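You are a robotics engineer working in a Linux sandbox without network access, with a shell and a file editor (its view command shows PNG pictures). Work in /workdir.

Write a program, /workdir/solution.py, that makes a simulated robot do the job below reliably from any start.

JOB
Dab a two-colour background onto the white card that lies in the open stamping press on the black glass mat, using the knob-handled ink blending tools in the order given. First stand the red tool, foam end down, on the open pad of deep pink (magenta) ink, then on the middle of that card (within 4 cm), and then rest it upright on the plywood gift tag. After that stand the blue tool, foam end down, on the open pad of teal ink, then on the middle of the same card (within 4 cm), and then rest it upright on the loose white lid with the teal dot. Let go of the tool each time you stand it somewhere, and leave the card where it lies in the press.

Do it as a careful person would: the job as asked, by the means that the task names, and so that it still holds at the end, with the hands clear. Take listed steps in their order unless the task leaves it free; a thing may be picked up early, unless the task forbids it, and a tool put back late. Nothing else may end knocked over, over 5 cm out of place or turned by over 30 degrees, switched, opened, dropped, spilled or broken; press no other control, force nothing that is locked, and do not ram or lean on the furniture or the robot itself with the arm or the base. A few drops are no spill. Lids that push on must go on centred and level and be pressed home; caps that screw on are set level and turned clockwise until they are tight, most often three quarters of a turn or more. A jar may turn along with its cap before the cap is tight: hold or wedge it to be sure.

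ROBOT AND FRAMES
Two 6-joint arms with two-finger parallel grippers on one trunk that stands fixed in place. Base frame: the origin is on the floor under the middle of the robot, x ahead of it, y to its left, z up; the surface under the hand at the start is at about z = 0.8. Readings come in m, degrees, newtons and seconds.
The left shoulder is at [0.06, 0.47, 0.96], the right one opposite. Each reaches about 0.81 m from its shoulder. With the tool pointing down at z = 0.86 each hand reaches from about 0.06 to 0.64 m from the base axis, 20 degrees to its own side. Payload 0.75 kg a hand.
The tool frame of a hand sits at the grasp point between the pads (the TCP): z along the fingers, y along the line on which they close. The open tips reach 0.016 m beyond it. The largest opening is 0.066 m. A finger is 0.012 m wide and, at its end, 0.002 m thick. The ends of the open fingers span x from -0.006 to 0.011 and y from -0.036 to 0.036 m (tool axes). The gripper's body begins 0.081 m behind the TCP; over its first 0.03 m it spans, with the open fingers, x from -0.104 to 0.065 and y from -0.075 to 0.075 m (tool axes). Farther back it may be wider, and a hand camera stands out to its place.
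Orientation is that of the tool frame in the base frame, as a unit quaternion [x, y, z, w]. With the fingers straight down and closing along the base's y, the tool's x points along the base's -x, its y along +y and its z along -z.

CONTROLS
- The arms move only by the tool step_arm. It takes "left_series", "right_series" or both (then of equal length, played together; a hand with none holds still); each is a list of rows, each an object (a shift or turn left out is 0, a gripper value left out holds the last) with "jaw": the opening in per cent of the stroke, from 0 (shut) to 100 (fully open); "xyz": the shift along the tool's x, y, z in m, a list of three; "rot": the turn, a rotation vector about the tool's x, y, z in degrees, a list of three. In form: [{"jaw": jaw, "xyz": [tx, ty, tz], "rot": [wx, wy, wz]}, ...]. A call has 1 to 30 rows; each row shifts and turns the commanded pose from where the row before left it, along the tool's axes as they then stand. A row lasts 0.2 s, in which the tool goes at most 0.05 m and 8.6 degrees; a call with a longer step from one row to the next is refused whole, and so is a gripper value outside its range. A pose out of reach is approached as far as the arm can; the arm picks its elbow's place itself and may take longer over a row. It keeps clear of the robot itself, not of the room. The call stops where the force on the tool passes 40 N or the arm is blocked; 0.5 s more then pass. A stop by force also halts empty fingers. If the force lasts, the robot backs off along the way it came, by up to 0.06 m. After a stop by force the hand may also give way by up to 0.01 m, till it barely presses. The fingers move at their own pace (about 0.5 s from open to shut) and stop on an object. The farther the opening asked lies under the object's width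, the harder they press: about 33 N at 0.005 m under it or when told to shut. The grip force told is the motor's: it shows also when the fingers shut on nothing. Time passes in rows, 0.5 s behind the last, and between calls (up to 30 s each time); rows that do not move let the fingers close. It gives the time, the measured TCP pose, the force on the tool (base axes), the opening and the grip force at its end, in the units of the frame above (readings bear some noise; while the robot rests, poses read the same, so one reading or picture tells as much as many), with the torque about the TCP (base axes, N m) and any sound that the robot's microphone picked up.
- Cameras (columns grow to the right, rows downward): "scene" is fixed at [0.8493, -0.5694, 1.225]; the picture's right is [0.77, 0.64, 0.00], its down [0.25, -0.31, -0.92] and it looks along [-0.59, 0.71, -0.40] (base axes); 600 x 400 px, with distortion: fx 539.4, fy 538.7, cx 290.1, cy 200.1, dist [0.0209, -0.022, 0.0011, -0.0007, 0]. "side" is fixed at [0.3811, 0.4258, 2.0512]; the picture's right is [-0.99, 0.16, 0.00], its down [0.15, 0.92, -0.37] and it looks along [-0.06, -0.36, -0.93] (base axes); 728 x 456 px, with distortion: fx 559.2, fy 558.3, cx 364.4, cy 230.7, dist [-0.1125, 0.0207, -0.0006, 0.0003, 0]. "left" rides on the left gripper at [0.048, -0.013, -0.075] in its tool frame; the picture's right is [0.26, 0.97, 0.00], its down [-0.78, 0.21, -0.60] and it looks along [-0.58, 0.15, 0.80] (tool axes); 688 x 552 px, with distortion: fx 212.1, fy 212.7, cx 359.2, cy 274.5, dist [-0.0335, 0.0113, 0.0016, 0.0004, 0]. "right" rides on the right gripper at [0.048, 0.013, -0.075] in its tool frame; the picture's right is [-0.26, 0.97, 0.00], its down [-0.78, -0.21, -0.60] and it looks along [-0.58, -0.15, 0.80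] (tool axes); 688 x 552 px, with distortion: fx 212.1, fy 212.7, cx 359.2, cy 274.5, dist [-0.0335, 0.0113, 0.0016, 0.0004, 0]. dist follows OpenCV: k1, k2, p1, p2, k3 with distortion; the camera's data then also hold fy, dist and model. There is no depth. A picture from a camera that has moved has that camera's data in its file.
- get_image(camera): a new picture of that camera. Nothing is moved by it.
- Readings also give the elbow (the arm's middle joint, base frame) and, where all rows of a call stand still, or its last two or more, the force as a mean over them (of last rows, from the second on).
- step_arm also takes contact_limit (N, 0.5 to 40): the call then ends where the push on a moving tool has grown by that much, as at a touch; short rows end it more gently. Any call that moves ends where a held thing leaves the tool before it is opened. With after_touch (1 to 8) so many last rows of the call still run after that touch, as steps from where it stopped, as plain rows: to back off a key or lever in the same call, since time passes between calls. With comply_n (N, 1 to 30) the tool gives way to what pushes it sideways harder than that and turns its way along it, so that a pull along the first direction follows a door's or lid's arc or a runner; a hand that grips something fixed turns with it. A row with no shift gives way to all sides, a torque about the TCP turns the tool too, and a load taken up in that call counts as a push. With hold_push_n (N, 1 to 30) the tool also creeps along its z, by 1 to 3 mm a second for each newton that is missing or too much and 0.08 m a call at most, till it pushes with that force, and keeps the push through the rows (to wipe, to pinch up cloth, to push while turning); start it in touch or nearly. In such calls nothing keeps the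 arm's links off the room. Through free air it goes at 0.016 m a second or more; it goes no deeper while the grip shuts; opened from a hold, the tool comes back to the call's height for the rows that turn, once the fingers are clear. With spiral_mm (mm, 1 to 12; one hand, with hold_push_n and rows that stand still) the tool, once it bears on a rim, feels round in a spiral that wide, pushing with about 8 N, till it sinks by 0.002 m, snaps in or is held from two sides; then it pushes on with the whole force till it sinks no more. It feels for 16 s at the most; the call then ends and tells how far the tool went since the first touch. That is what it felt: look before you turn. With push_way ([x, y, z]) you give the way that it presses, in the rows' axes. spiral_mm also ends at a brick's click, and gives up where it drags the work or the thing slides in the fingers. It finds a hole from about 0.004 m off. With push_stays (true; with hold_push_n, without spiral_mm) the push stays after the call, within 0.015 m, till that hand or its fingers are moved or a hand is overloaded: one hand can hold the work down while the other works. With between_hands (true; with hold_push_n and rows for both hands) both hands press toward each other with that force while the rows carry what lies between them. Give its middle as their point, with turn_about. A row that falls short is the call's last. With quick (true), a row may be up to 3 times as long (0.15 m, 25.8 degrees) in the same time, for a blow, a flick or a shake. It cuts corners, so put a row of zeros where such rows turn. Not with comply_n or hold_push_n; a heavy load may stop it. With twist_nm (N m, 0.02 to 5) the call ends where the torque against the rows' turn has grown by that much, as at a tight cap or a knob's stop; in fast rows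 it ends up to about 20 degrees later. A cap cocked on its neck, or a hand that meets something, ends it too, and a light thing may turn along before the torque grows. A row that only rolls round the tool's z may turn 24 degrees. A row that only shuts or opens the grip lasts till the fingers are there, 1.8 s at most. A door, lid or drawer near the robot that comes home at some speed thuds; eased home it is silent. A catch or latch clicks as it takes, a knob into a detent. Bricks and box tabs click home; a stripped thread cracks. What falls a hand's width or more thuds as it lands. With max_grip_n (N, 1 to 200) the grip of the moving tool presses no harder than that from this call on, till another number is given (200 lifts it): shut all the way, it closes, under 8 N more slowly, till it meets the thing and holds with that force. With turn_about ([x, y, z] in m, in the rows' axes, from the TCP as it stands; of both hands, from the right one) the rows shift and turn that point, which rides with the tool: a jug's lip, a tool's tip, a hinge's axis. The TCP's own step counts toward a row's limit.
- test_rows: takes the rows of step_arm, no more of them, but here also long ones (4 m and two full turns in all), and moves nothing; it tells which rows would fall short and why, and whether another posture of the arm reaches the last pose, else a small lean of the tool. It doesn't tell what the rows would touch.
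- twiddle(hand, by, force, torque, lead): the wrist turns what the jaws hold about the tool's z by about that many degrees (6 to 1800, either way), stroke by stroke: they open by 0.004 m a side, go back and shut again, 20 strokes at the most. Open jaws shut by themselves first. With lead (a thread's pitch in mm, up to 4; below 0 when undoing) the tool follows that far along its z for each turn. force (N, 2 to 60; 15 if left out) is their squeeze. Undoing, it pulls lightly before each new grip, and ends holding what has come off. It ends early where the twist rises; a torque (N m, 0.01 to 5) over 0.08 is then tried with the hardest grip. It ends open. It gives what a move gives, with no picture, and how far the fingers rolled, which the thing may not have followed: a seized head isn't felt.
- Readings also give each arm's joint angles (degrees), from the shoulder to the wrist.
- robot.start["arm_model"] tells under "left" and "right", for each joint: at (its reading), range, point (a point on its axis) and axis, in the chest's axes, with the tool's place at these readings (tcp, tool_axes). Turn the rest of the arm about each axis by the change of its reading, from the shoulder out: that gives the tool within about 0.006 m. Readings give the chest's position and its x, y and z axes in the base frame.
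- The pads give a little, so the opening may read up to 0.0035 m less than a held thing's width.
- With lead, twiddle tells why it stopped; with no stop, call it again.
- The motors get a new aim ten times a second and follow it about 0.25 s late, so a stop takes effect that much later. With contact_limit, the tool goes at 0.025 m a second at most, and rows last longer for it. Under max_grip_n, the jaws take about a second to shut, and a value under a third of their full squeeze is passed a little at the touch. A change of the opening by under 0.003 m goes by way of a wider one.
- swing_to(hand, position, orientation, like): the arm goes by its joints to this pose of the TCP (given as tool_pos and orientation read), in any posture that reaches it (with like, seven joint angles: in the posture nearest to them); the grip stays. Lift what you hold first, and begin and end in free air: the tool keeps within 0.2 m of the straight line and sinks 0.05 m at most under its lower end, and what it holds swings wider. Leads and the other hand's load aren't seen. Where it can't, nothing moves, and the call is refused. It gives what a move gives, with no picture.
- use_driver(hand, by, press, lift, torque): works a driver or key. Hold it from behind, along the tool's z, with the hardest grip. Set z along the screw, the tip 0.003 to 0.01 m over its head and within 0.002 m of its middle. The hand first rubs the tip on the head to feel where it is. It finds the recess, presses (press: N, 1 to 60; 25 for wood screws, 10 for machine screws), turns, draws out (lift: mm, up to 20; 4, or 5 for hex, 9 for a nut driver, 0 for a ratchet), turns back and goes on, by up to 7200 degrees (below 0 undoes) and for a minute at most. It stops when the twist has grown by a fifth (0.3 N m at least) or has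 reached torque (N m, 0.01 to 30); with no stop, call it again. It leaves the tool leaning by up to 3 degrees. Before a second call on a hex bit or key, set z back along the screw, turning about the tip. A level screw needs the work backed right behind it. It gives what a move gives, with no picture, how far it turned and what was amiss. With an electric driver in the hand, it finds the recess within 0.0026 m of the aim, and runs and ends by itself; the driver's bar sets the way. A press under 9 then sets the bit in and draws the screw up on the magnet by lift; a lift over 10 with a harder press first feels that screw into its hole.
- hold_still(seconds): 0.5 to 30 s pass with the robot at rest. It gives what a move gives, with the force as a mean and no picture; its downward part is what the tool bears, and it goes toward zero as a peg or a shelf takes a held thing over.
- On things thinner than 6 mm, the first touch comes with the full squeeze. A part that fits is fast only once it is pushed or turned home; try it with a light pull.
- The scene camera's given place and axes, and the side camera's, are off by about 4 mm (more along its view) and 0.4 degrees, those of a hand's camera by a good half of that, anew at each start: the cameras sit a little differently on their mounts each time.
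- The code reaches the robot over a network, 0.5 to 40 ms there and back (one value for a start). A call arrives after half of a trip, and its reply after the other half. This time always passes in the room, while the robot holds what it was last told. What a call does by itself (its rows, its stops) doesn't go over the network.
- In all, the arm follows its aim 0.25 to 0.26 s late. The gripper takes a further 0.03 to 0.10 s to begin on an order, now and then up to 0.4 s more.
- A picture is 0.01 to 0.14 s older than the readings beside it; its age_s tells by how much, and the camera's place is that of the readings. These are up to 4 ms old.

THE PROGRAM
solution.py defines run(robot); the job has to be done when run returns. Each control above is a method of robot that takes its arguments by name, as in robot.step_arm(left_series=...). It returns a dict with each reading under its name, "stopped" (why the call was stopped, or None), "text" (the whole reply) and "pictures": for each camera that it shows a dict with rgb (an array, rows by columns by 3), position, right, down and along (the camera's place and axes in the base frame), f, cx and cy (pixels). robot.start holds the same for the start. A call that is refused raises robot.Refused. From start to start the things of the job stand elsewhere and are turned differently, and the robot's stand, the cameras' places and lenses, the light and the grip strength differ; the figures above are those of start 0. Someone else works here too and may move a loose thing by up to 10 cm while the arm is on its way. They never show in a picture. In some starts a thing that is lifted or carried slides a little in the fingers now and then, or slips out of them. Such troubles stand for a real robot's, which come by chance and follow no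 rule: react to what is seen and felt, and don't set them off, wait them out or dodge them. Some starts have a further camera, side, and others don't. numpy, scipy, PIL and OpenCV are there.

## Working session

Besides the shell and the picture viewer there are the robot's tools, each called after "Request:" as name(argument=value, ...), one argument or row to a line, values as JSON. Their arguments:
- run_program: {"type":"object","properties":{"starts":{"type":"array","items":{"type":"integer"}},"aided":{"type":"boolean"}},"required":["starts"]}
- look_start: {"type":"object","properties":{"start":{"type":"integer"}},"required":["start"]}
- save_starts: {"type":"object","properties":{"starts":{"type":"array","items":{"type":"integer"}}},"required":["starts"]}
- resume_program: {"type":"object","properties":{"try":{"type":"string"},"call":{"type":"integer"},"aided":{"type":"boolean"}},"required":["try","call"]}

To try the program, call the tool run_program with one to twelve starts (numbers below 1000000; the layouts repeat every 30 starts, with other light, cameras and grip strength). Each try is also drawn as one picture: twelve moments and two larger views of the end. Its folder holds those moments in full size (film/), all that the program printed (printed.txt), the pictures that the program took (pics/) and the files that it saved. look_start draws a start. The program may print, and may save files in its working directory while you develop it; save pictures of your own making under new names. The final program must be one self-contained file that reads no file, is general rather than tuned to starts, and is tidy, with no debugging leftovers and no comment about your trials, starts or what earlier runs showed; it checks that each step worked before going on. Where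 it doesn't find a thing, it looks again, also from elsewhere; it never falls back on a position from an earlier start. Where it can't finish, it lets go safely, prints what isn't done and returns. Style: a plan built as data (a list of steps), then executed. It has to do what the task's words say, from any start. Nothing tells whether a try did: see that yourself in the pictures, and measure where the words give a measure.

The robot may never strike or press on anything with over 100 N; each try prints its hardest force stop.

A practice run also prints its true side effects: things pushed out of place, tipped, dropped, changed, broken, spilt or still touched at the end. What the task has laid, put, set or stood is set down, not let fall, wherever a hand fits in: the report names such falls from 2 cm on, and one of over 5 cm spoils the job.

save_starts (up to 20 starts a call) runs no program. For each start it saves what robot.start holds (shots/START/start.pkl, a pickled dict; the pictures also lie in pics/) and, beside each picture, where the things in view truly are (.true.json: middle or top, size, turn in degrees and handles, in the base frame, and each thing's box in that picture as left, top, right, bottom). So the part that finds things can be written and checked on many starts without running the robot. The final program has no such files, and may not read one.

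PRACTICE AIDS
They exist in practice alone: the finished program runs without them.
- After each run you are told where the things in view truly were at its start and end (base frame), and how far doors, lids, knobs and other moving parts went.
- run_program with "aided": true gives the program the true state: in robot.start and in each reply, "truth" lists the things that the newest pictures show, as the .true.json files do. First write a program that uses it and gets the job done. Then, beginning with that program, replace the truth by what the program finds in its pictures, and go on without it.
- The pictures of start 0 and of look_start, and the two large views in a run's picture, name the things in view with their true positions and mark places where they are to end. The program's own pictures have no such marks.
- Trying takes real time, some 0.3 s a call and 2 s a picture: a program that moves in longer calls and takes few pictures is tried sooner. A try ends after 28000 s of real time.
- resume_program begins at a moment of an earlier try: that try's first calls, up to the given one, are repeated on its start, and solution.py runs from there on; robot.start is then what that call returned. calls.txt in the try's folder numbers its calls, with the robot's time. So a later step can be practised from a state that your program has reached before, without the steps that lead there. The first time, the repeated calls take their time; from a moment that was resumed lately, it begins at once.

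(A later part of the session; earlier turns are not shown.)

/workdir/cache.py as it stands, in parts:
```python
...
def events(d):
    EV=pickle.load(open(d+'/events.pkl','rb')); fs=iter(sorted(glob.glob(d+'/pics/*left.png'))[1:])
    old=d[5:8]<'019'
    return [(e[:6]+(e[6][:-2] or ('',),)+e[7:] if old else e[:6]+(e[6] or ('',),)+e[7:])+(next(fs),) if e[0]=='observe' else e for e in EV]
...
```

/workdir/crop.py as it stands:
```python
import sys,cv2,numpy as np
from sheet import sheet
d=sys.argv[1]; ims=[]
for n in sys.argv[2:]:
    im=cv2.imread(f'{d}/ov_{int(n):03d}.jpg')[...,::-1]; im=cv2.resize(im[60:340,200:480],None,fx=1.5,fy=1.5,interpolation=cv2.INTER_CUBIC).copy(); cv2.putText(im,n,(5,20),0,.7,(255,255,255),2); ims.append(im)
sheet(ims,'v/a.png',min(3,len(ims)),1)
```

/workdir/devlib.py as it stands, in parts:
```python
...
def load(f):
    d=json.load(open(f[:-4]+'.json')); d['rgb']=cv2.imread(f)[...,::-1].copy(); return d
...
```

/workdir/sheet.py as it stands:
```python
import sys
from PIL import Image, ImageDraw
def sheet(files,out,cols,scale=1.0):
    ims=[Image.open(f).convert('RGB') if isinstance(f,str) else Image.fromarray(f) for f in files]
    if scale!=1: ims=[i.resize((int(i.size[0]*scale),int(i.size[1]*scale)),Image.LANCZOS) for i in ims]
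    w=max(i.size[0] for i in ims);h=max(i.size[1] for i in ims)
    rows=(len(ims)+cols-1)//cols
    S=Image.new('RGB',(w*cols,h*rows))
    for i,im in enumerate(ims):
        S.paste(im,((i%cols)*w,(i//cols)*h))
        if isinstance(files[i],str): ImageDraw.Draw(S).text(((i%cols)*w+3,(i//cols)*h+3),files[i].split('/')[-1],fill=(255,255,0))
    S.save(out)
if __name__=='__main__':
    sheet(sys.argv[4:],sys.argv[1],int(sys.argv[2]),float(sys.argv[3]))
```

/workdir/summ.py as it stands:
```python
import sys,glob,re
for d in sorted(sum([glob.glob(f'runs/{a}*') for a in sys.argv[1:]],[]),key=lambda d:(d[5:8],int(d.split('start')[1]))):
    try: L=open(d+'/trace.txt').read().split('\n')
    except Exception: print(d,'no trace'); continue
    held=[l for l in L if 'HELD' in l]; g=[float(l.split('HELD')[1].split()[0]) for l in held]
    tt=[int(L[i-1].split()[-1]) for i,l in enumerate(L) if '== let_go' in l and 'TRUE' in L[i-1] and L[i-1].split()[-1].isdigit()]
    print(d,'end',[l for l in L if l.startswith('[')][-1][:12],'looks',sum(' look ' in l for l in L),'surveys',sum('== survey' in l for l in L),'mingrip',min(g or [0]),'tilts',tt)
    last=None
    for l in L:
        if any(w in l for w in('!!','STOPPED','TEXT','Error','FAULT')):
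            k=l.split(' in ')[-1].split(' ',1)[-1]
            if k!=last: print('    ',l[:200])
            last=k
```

```bash
cd /workdir; python3 summ.py 024 | cut -c1-160; cat > t21.py <<'E'
import glob,pickle,sys,re,numpy as np
for d in sorted(glob.glob(f'runs/{sys.argv[1]}*')):
    E=pickle.load(open(d+'/events.pkl','rb')); out={}; V=iter(re.findall(r'VARIANT (\d)',open(d+'/trace.txt').read()))
    for i,e in enumerate(E[:-1]):
        if e[0]=='leave':
            v=next(V); a,b=[min([t for t in x[7] if 'blending' in t['name']],key=lambda t:np.linalg.norm(t['centre']-e[2])) for x in (E[i-1],E[i+1])]
            s=np.subtract(b['centre'],a['centre'])*1000
            out.setdefault(v,[]).append(f"{np.hypot(*s[:2]):.0f}/{s[2]:+.0f} t{a.get('tilt')}>{b.get('tilt')} s{b['yaw']-a['yaw']:.0f}")
    for v in sorted(out): print(d[5:],v,' | '.join(out[v]))
E
python3 t21.py 024; grep -A7 "VARIANT [123]" runs/024_start14/trace.txt | grep "jaws\|soft\|VARI" | head -14 | cut -c1-150
```

```text
runs/024_start14 end [624 741.1]  looks 228 surveys 1 mingrip 0.95 tilts []
runs/024_start31266 end [789 1002.2] looks 310 surveys 27 mingrip 0.94 tilts []
     [621 769.8] !! Setback in pick_up cannot line up with the red tool
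024_start14 0 1/+1 t0>0 s0 | 1/+1 t1>0 s0 | 1/+1 t1>0 s5 | 2/-2 t0>0 s0 | 4/+1 t0>0 s-6 | 4/+1 t1>0 s-1 | 6/+1 t0>0 s2
024_start14 1 1/+1 t1>0 s-1 | 2/+1 t0>0 s0 | 2/+1 t0>0 s-3 | 7/+0 t0>0 s-1 | 5/+1 t0>0 s11 | 1/+0 t1>0 s0 | 1/+1 t1>0 s0
024_start14 2 1/+1 t1>0 s0 | 2/+1 t0>0 s1 | 1/+1 t0>0 s0 | 2/+1 t0>0 s1 | 1/+1 t0>0 s0 | 8/+1 t0>0 s-1 | 2/+0 t3>0 s0
024_start14 3 2/+1 t1>1 s-2 | 0/+1 t0>0 s-1 | 6/+1 t0>3 s-13 | 0/+0 t0>0 s0 | 6/+2 t0>9 s15 | 4/+1 t0>7 s1 | 5/+1 t1>0 s2
024_start31266 0 4/+1 t1>3 s9 | 0/+1 t1>0 s0 | 18/+1 t1>0 s-16 | 5/+1 t1>3 s13 | 1/+0 t2>0 s0 | 17/+1 t1>0 s3 | 5/+1 t2>0 s1
024_start31266 1 1/+0 t1>0 s0 | 4/+1 t1>0 s-3 | 9/+1 t2>0 s-1 | 6/+1 t0>0 s1 | 6/+1 t1>0 s5 | 1/+0 t2>0 s0 | 2/+1 t1>0 s0
024_start31266 2 1/+0 t2>0 s0 | 1/+0 t1>0 s0 | 4/+1 t1>0 s6 | 4/+1 t2>0 s8 | 4/+1 t1>0 s1 | 1/+1 t1>0 s0 | 1/+0 t1>0 s0
024_start31266 3 3/+1 t2>0 s0 | 2/+1 t2>2 s3 | 1/+1 t1>1 s0 | 2/+0 t1>1 s4 | 2/+1 t1>0 s-1 | 7/+2 t1>12 s15 | 1/+1 t1>0 s4
[ 44  58.7] VARIANT 1
[ 46  61.4] jaws (27.784848484848485, 27.784848484848485, 27.784848484848485, 32.984848484848484, 60, 100) 0.066 0.1 jump [-0.9  0.2 -0.9] F [-14.4, 4
[ 65  84.1] VARIANT 2
[ 67  86.2] soft 3.9 0.0188
[ 88 111.4] VARIANT 3
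[ 90 113.1] jaws (26.57272727272727,) 0.018 32.8 jump [ 0.1 -0.1  0.3] F [-1.3, 1.2, -1.4]
[ 91 114.3] jaws (31.47272727272727,) 0.0208 0.0 jump [0.2 0.  0.3] F [2.4, 0.1, -1.3]
[ 92 115.6] jaws (60, 100) 0.066 0.1 jump [0.3 0.1 0.4] F [8.8, -2.8, -0.3]
[132 163.9] VARIANT 1
[134 166.8] jaws (25.360606060606063, 25.360606060606063, 25.360606060606063, 30.560606060606062, 60, 100) 0.066 0.0 jump [ 0.3 -0.1  1.2] F [-15.3, 4
[153 189.8] VARIANT 2
[155 191.9] soft 2.8 0.0192
[178 217.8] VARIANT 3
[180 219.5] jaws (27.178787878787876,) 0.0192 6.3 jump [0.2 0.8 0.2] F [10.9, -2.2, -2.5]
```

```bash
cd /workdir; python3 - <<'E'
import pickle,numpy as np
E=pickle.load(open('/workdir/runs/024_start31266/events.pkl','rb'))
k=0
for i,e in enumerate(E):
    if e[0]=='observe':
        t=[t for t in e[7] or [] if 'blending' in t['name'] and t['centre'][0]>.6]
        if t and t[0].get('tilt',0)>=7 or k: 
            k+=1; print(e[1],t and (t[0]['centre'],t[0]['yaw'],t[0].get('tilt'),t[0].get('foot_top_z')))
            if k>9: break
E
grep -n "VARIANT 3" runs/024_start31266/trace.txt
```

```text
535 ([0.67, 0.175, 0.847], -73.0, 12, [0.808, 0.886])
537 ([0.67, 0.175, 0.847], -73.0, 12, [0.808, 0.886])
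539 ([0.67, 0.175, 0.847], -73.0, 12, [0.808, 0.886])
541 ([0.67, 0.175, 0.847], -73.0, 12, [0.808, 0.886])
543 ([0.67, 0.175, 0.847], -73.0, 12, [0.808, 0.886])
545 ([0.67, 0.175, 0.847], -73.0, 12, [0.808, 0.886])
547 ([0.67, 0.175, 0.847], -73.0, 12, [0.808, 0.886])
549 ([0.67, 0.175, 0.847], -73.0, 12, [0.808, 0.886])
551 ([0.67, 0.175, 0.847], -73.0, 12, [0.808, 0.886])
553 ([0.67, 0.175, 0.847], -73.0, 12, [0.808, 0.886])
102:[ 89 112.5] VARIANT 3
204:[177 214.9] VARIANT 3
308:[267 318.6] VARIANT 3
409:[354 419.9] VARIANT 3
511:[442 520.6] VARIANT 3
612:[529 619.6] VARIANT 3
915:[782 992.2] VARIANT 3
```

```bash
cd /workdir && python3 crop.py runs/024_start31266 528 535 537 543 545 547; sed -n 606,632p runs/024_start31266/trace.txt | cut -c1-190
```

```text
[524 614.4] go [0.668, 0.18, 0.887] [36.1  9.2] err [-0.4  0.7  1.8] [-0.   0.2] e 44 F [6.1, -3.2, 5.8] w 0.0203
[525 614.4] look [-2.5  2.6  3.9] [-0.1  3.1 -3. ] card*0.83/0.4 HELD 1.00 knob [ 3.1  2.  -2.9] axis 35 tilt [ 0.1 -0.4] footz 0.8274 TRUE z 0.8285 tilt 0  CARD [-31.  20.]
[526 616.3] go [0.667, 0.18, 0.877] [36.4  9. ] err [ 0.1  0.4 -0.6] [-0.3  0.3] e 45 F [1.9, -1.5, 4.8] w 0.0203
[527 618.1] go [0.667, 0.18, 0.868] [36.4  9. ] err [ 1.  -0.8  2.5] [0.4 0.1] e 45 F [11.7, -4.8, 7.4] w 0.0203
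[528 619.6] go [0.667, 0.18, 0.864] [36.4  9. ] err [ 1.7 -1.3  6.1] [0.8 0.1] e 46 F [12.7, -5.5, 9.6] w 0.0203
[529 619.6] look [-2.6  2.6  4. ] [-0.6  3.6 -2.7] card*0.81/0.3 HELD 0.98 knob [ 2.7  1.6 -2.7] axis 35 tilt [-0.6  0.1] footz 0.8088 TRUE z 0.8095 tilt 1  CARD [-31.  20.]
[529 619.6] VARIANT 3
[530 620.5] relax () 0.0203 33.4 jump [ 0.3 -0.5  0.4] F [9.8, -5.1, -0.4]
[531 621.3] jaws (30.057575757575755,) 0.0203 32.7 jump [-0.4 -0.4  0.1] F [3.2, -1.4, -1.4]
[532 622.2] jaws (34.95757575757575,) 0.0232 0.0 jump [-0.4  0.3 -0.7] F [10.5, -4.1, -0.4]
[533 623.5] jaws (60, 100) 0.0661 0.1 jump [0.3 0.5 0. ] F [5.9, -1.7, -2.2]
[534 625.9] go [0.63, 0.196, 0.933] [37.4  9.1] err [ 1.1 -1.7  0.8] [ 0.4 -0.2] e 59 F [22.1, -11.2, -1.9] w 0.0661
[535 625.9] look [-2.5  2.2  4.1] [-0.7  2.1 -4.3] card*0.92/0.8 red :0.30/1.0   CARD [-31.  20.]
[535 625.9] == survey red tool
[536 629.8] go [0.357, 0.173, 1.04] [5. 0.] err [-0.1 -1.3 -2.7] [ 0.3 -0.3] e 73 F [8.0, -6.3, -1.4] w 0.0661
[537 629.8] look [-1.5  1.8  5.2] [-5.5  3.7 -3.2] pink*0.98/0.7 teal*0.98/1.0 lid*1.00/0.6 card*0.92/0.5 red *0.70/0.5 blue*1.00/1.0   CARD [-31.  20.]
[537 629.8] == stand red tool card
[537 629.8] == pick_up red tool card
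[538 633.7] go [0.63, 0.195, 0.938] [36.1  3.4] err [-2.2 -2.1 -0.4] [-0.2 -0.2] e 56 F [-20.3, 8.9, -1.6] w 0.0661
[539 633.7] look [-2.1  2.2  4.2] [-0.5  1.4 -4. ] card*0.86/0.8 red :0.31/1.0   CARD [-31.  20.]
[540 635.9] go [0.607, 0.202, 0.978] [35.8  3.3] err [ 0.4  2.  -1.6] [-0.5  0.2] e 60 F [21.8, -10.2, 0.4] w 0.0661
[541 635.9] look [-2.2  2.2  4.1] [-0.9  1.5 -4.4] card*0.94/0.9 red :0.36/1.0   CARD [-30.9  20. ]
[541 635.9] == survey red tool
[542 639.6] go [0.357, 0.173, 1.04] [5. 0.] err [ 0.7 -1.  -2.7] [-0.1 -0.2] e 72 F [14.1, -12.5, 3.7] w 0.0661
[543 639.6] look [-1.3  1.9  5.3] [-4.9  3.  -2.7] pink*1.00/0.7 teal*1.00/1.0 lid*1.00/0.6 card*0.90/0.5 red *0.71/0.5 blue*1.00/1.0   CARD [-31.  20.]
[544 643.5] go [0.63, 0.195, 0.937] [36.2  3.1] err [-0.2 -0.4 -1.4] [-0.1  0.1] e 57 F [-20.4, 9.8, -0.8] w 0.0661
[545 643.5] look [-1.8  2.1  4.2] [-2.3  0.4 -3.1] card*0.91/0.8 red :0.30/1.0   CARD [-31.  20.][ WARN:0@0.049] global loadsave.cpp:275 findDecoder imread_('runs/024_start31266/ov_528.jpg'): can't open/read file: check file path/integrity
Traceback (most recent call last):
  File "/workdir/crop.py", line 5, in <module>
    im=cv2.imread(f'{d}/ov_{int(n):03d}.jpg')[...,::-1]; im=cv2.resize(im[60:340,200:480],None,fx=1.5,fy=1.5,interpolation=cv2.INTER_CUBIC).copy(); cv2.putText(im,n,(5,20),0,.7,(255,255,255),2); ims.append(im)
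       ~~~~~~~~~~~~~~~~~~~~~~~~~~~~~~~~~~~~~~^^^^^^^^^^
TypeError: 'NoneType' object is not subscriptable
```

View /workdir/v/a.png

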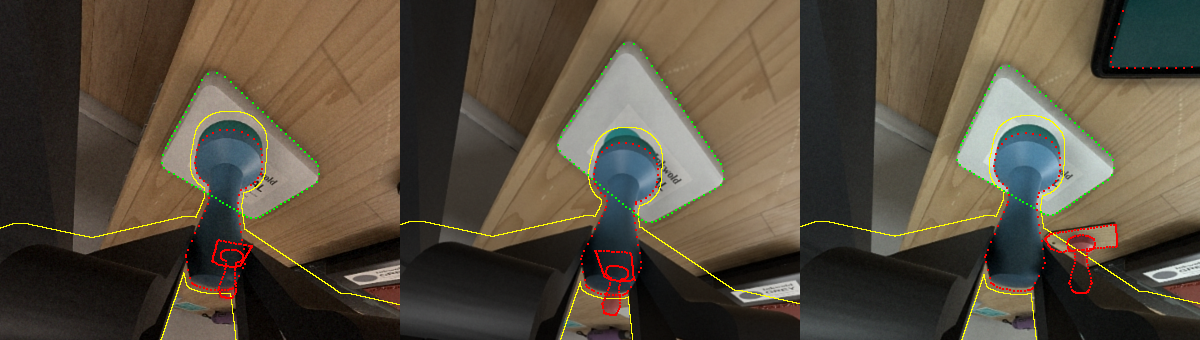

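```bash
cd /workdir && python3 crop.py runs/024_start31266 529 535 541; ls runs/024_start31266/film; sed -n '/^\[621/,/^\[650/p' runs/024_start31266/trace.txt | grep "look\|jaws" | cut -c1-170 | head -14
```

```text
00_0s.png
01_41s.png
02_77s.png
03_113s.png
04_160s.png
05_225s.png
06_350s.png
07_483s.png
08_630s.png
09_740s.png
10_866s.png
11_1002s.png
[621 769.8] look [-1.3  1.8  5.6] [-3.3  0.6 -2.3] pink*1.00/0.7 teal*1.00/1.0 lid*1.00/0.6 card*0.92/0.5 red *0.80/0.5 blue*1.00/1.0   CARD [-30.8  20. ]
[622 771.1] jaws (100, 100) 0.0661 0.0 jump [-0.4  0.2  0. ] F [12.8, -12.5, 3.4]
[624 772.5] look [-1.3  1.8  5.6] [-3.3  0.7 -2.2] pink*1.00/0.7 teal*1.00/1.0 lid*1.00/0.6 card*0.92/0.5 red *0.86/0.5 blue*1.00/1.0   CARD [-30.8  20. ]
[626 776.4] look [-2.3  2.3  4.6] [ 1.4  1.  -3.6] card*0.88/0.8 red :0.29/1.0   CARD [-30.7  20. ]
[628 778.7] look [-2.3  2.2  4.6] [ 1.2  0.5 -4.2] card*0.94/0.9 red :0.42/1.0   CARD [-30.7  20. ]
[630 782.4] look [-1.4  1.8  5.6] [-3.3  0.9 -2.8] pink*0.98/0.7 teal*0.98/1.0 lid*1.00/0.6 card*0.92/0.5 red *0.86/0.5 blue*1.00/1.0   CARD [-30.7  20. ]
[632 786.3] look [-2.2  2.4  4.6] [ 1.4  0.7 -3.8] card*0.86/0.8 red :0.33/1.0   CARD [-30.6  20. ]
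[634 788.6] look [-2.4  2.2  4.6] [ 1.2  0.6 -4.1] card*0.91/0.9 red :0.43/1.0   CARD [-30.6  20. ]
[636 792.3] look [-1.3  1.8  5.6] [-3.3  0.4 -2.3] pink*1.00/0.7 teal*0.99/1.0 lid*1.00/0.6 card*0.90/0.5 red *0.87/0.5 blue*1.00/1.0   CARD [-30.6  20. ]
[638 796.2] look [-2.2  2.4  4.6] [ 1.6  0.5 -3.5] card*0.92/0.8 red :0.36/1.0   CARD [-30.5  20. ]
[640 798.5] look [-2.3  2.2  4.7] [ 1.3  0.1 -4.1] card*0.94/0.9 red :0.47/1.0   CARD [-30.5  20. ]
[642 802.3] look [-1.4  1.8  5.7] [-3.3  0.8 -2.5] pink*0.98/0.7 teal*0.98/1.0 lid*1.00/0.6 card*0.92/0.5 red *0.86/0.5 blue*1.00/1.0   CARD [-30.5  20. ]
[644 806.2] look [-2.2  2.3  4.7] [ 1.9  0.6 -3.7] card*0.89/0.8 red :0.37/1.0   CARD [-30.4  20. ]
[646 808.5] look [-2.4  2.2  4.6] [ 1.3  0.4 -4.3] card*0.94/0.9 red :0.41/1.0   CARD [-30.4  20. ]
```

View /workdir/v/a.png

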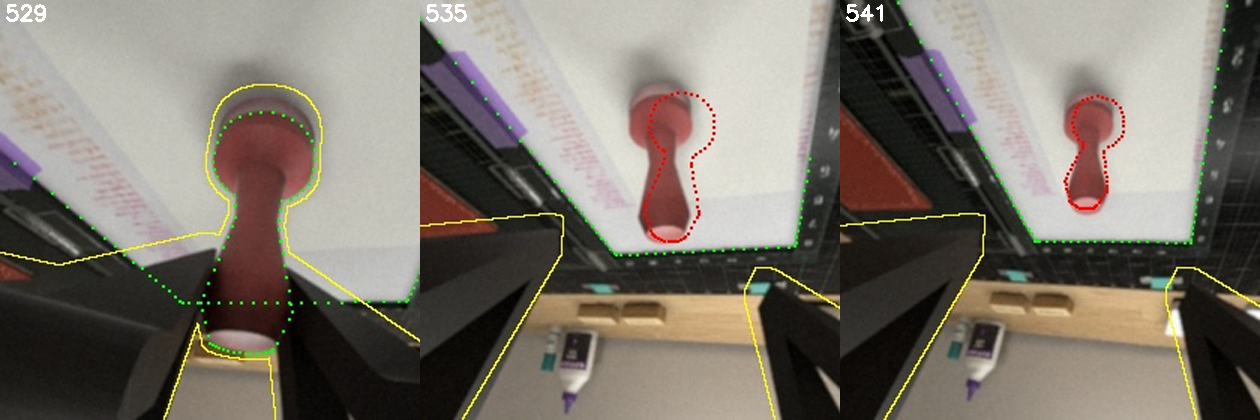

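```bash
cd /workdir && ls && cat build.sh && wc -l src/*.py && cat src/3_arm.py
```

```text
__pycache__
build.sh
cache.py
crop.py
devfit.py
devlib.py
fit2.py
fitmodels.py
legs.py
mkfault.py
mock.py
old
pics
rel.py
replay.py
runs
sheet.py
shots
slides.py
solution.py
src
start0
summ.py
t1.py
t10.py
t11.py
t12.py
t13.py
t14.py
t15.py
t16.py
t17.py
t18.py
t19.py
t2.py
t20.py
t21.py
t3.py
t4.py
t5.py
t6.py
t7.py
t8.py
t9.py
test_arm.py
troubles.py
v
vis.py
#!/bin/sh
# ./build.sh dev|final [fault file]
cd /workdir; cat src/1_geo.py src/2_eye.py src/3_arm.py src/4_job.py > solution.py
[ "$1" = dev ] && cat src/devmatch.py src/dev.py >> solution.py
[ -n "$2" ] && cat "$2" >> solution.py
python -m py_compile solution.py && wc -l solution.py
   91 src/1_geo.py
  432 src/2_eye.py
  130 src/3_arm.py
  327 src/4_job.py
   65 src/dev.py
   14 src/devmatch.py
   26 src/fault.py
   14 src/fault_release.py
 1099 total
# Moving

class Setback(Exception):
    """A step has not worked and must be begun anew."""


class Arm:
    """An arm whose hand stays in the upright plane through its shoulder.

    A stance is (x, y, z, pitch, spin): the tool point, the fingers' outward lean from straight down and the
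    turn about the fingers. Joints are (waist, lift, elbow, wrist, spin). Friction makes each joint stop short of
    its aim, so the shortfall is learnt for both ways of turning and added to the aims.
    """
    JOINT_STEP = np.array([6, 4, 5, 6, 14]) * DEG
    STILL = 0.08 * DEG
    USUAL_LAG = np.array([[-.1, 0, -.9, -.4, -.1], [.1, 0, .1, .2, .1]]) * DEG

    def __init__(self, robot, name):
        self.robot, self.name = robot, name
        model = robot.start["arm_model"][name]
        points = np.vstack([model["point"], model["tcp"]])
        self.shoulder = points[1] + robot.start["chest position"]
        self.links = np.linalg.norm(points[[3, 5, 7]] - points[[1, 3, 5]], axis=1)
        self.lag = self.USUAL_LAG.copy()
        self.aim, self.command, self.lost = None, None, True
        self.least_elbow = 22 * DEG
        self.note(robot.start)

    def note(self, reply):
        self.read = Pose(Rotation.from_quat(reply[self.name + "_orientation"]).as_matrix(), reply[self.name + "_tool_pos"])
        self.width = reply[self.name + "_width"]
        local = turn(-self.bearing(self.read.p) * UP) @ self.read.R
        self.stance = np.r_[self.read.p, np.arctan2(local[0, 2], -local[2, 2]), np.arctan2(local[1, 0], local[1, 1])]

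    def bearing(self, point):
        return np.arctan2(point[1] - self.shoulder[1], point[0] - self.shoulder[0])

    def around(self, distance, bearing, height):
        return np.r_[self.shoulder[:2] + distance * np.array([np.cos(bearing * DEG), np.sin(bearing * DEG)]), height]

    def pose(self, stance):
        return Pose(turn(self.bearing(stance) * UP) @ turn([0, np.pi - stance[3], 0]) @ turn(stance[4] * UP), stance[:3])

    def joints(self, stance):
        upper, fore, hand = self.links
        x, y, z = stance[:3] - self.shoulder
        out, up = np.hypot(x, y) - hand * np.sin(stance[3]), z + hand * np.cos(stance[3])
        elbow = np.arccos(np.clip((out ** 2 + up ** 2 - upper ** 2 - fore ** 2) / (2 * upper * fore), -1, 1))
        lift = np.arctan2(up, out) + np.arctan2(fore * np.sin(elbow), upper + fore * np.cos(elbow))
        return np.array([np.arctan2(y, x), lift, elbow, lift - elbow - stance[3] + np.pi / 2, stance[4]])

    def stance_of(self, joints):
        slopes = np.cumsum(joints[1:4] * [1, -1, -1])
        out, up = self.links @ np.cos(slopes), self.links @ np.sin(slopes)
        return np.r_[self.shoulder + [out * np.cos(joints[0]), out * np.sin(joints[0]), up], slopes[2] + np.pi / 2, joints[4]]

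    def within_reach(self, stance, spare=0.0):
        """The stance, drawn in until the elbow is bent enough; a straighter arm reads its friction as a large force."""
        stance = stance.copy()
        while self.joints(stance)[2] < self.least_elbow + spare:
            stance[:2] += (self.shoulder[:2] - stance[:2]) * .001
        return stance

    def reaches(self, stance):
        return np.linalg.norm(self.within_reach(stance) - stance) < .005

    def send(self, rows, **options):
        for first in range(0, len(rows), 30):
            reply = self.robot.step_arm(**{self.name + "_series": rows[first:first + 30]}, **options)
            self.note(reply)
            if reply["stopped"]:
                self.lost = True
                if self.joints(self.stance)[2] < self.least_elbow + 6 * DEG:
                    self.least_elbow += 3 * DEG
                raise Setback(reply["stopped"])

    def swing(self, stance):
        """Goes to a stance by an absolute order, which also makes the commanded pose known."""
        self.aim, self.command, self.lost = self.joints(stance), self.pose(stance), False
        self.note(self.robot.swing_to(hand=self.name, position=self.command.p.tolist(),
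                                      orientation=Rotation.from_matrix(self.command.R).as_quat().tolist()))

    def route(self, stances, pace):
        """Joint angles, one set a row, along straight lines through the stances."""
        corners = [self.stance, *map(self.within_reach, stances)]
        line = np.vstack([np.linspace(a, b, 30, endpoint=False) for a, b in zip(corners, corners[1:])] + [corners[-1]])
        joints = np.array([self.joints(stance) for stance in line])
        effort = np.maximum(np.linalg.norm(np.diff(line[:, :3], axis=0), axis=1) / pace,
                            (abs(np.diff(joints, axis=0)) / self.JOINT_STEP).max(1))
        clock = np.r_[0, np.cumsum(effort + 1e-9)]
        steps = np.r_[0.25, 0.6, np.ones(int(clock[-1])), 0.6, 0.25]
        ticks = np.cumsum(steps) / steps.sum() * clock[-1]
        return np.array([np.interp(ticks, clock, angles) for angles in joints.T]).T

    def shortfall(self, joints, way):
        """How far the joints stop short when they turn this way. The shoulder's share grows with the reach."""
        reach = np.linalg.norm((self.stance_of(joints)[:3] - self.shoulder)[:2])
        return self.lag[(way > 0) * 1, range(5)] + [0, (4.3 * reach if way[1] > 0 else 2.6 * reach - 1.35) * DEG, 0, 0, 0]

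    def rows_to(self, aim):
        """The rows that take the joints' aim from the last one to this."""
        leap = self.pose(self.stance_of(aim)).twist_from(self.command)
        parts = int(max(np.linalg.norm(leap[3:]) / .045, np.linalg.norm(leap[:3]) / (8 * DEG))) + 1
        poses = [self.command] + [self.pose(self.stance_of(part)) for part in np.linspace(self.aim, aim, parts + 1)[1:]]
        self.aim, self.command = aim, poses[-1]
        steps = [before.inv() @ after for before, after in zip(poses, poses[1:])]
        return [{"xyz": step.p.tolist(), "rot": (turn_vector(step.R) / DEG).tolist()} for step in steps]

    def go(self, *stances, pace=.025, learn=True):
        if self.lost:
            self.swing(self.within_reach(self.stance + [0, 0, .02, 0, 0], 6 * DEG))
        rows, at, way = [], self.joints(self.stance), np.zeros(5, int)
        for wanted in self.route(stances, pace):
            moves = (abs(wanted - at) > self.STILL) | (np.sign(wanted - at) == way)
            way, at = np.where(moves, np.sign(wanted - at), way), np.where(moves, wanted, at)
            rows += self.rows_to(np.where(moves, wanted + self.shortfall(wanted, way), self.aim))
        self.send(rows)
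        if learn:
            self.lag[(way > 0) * 1, range(5)] += .8 * abs(way) * np.clip(at - self.joints(self.stance), -DEG, DEG)
            self.lag = np.clip(self.lag, self.USUAL_LAG - 1.5 * DEG, self.USUAL_LAG + 1.5 * DEG)

    def relax(self):
        """Aims each joint at where it rests, so that the arm does not spring when the fingers let go."""
        at, way = self.joints(self.stance), np.ones(5, int)
        self.send(self.rows_to(at + (self.shortfall(at, way) + self.shortfall(at, -way)) / 2))

    def jaws(self, *openings):
        self.send([{"jaw": opening} for opening in openings])
```

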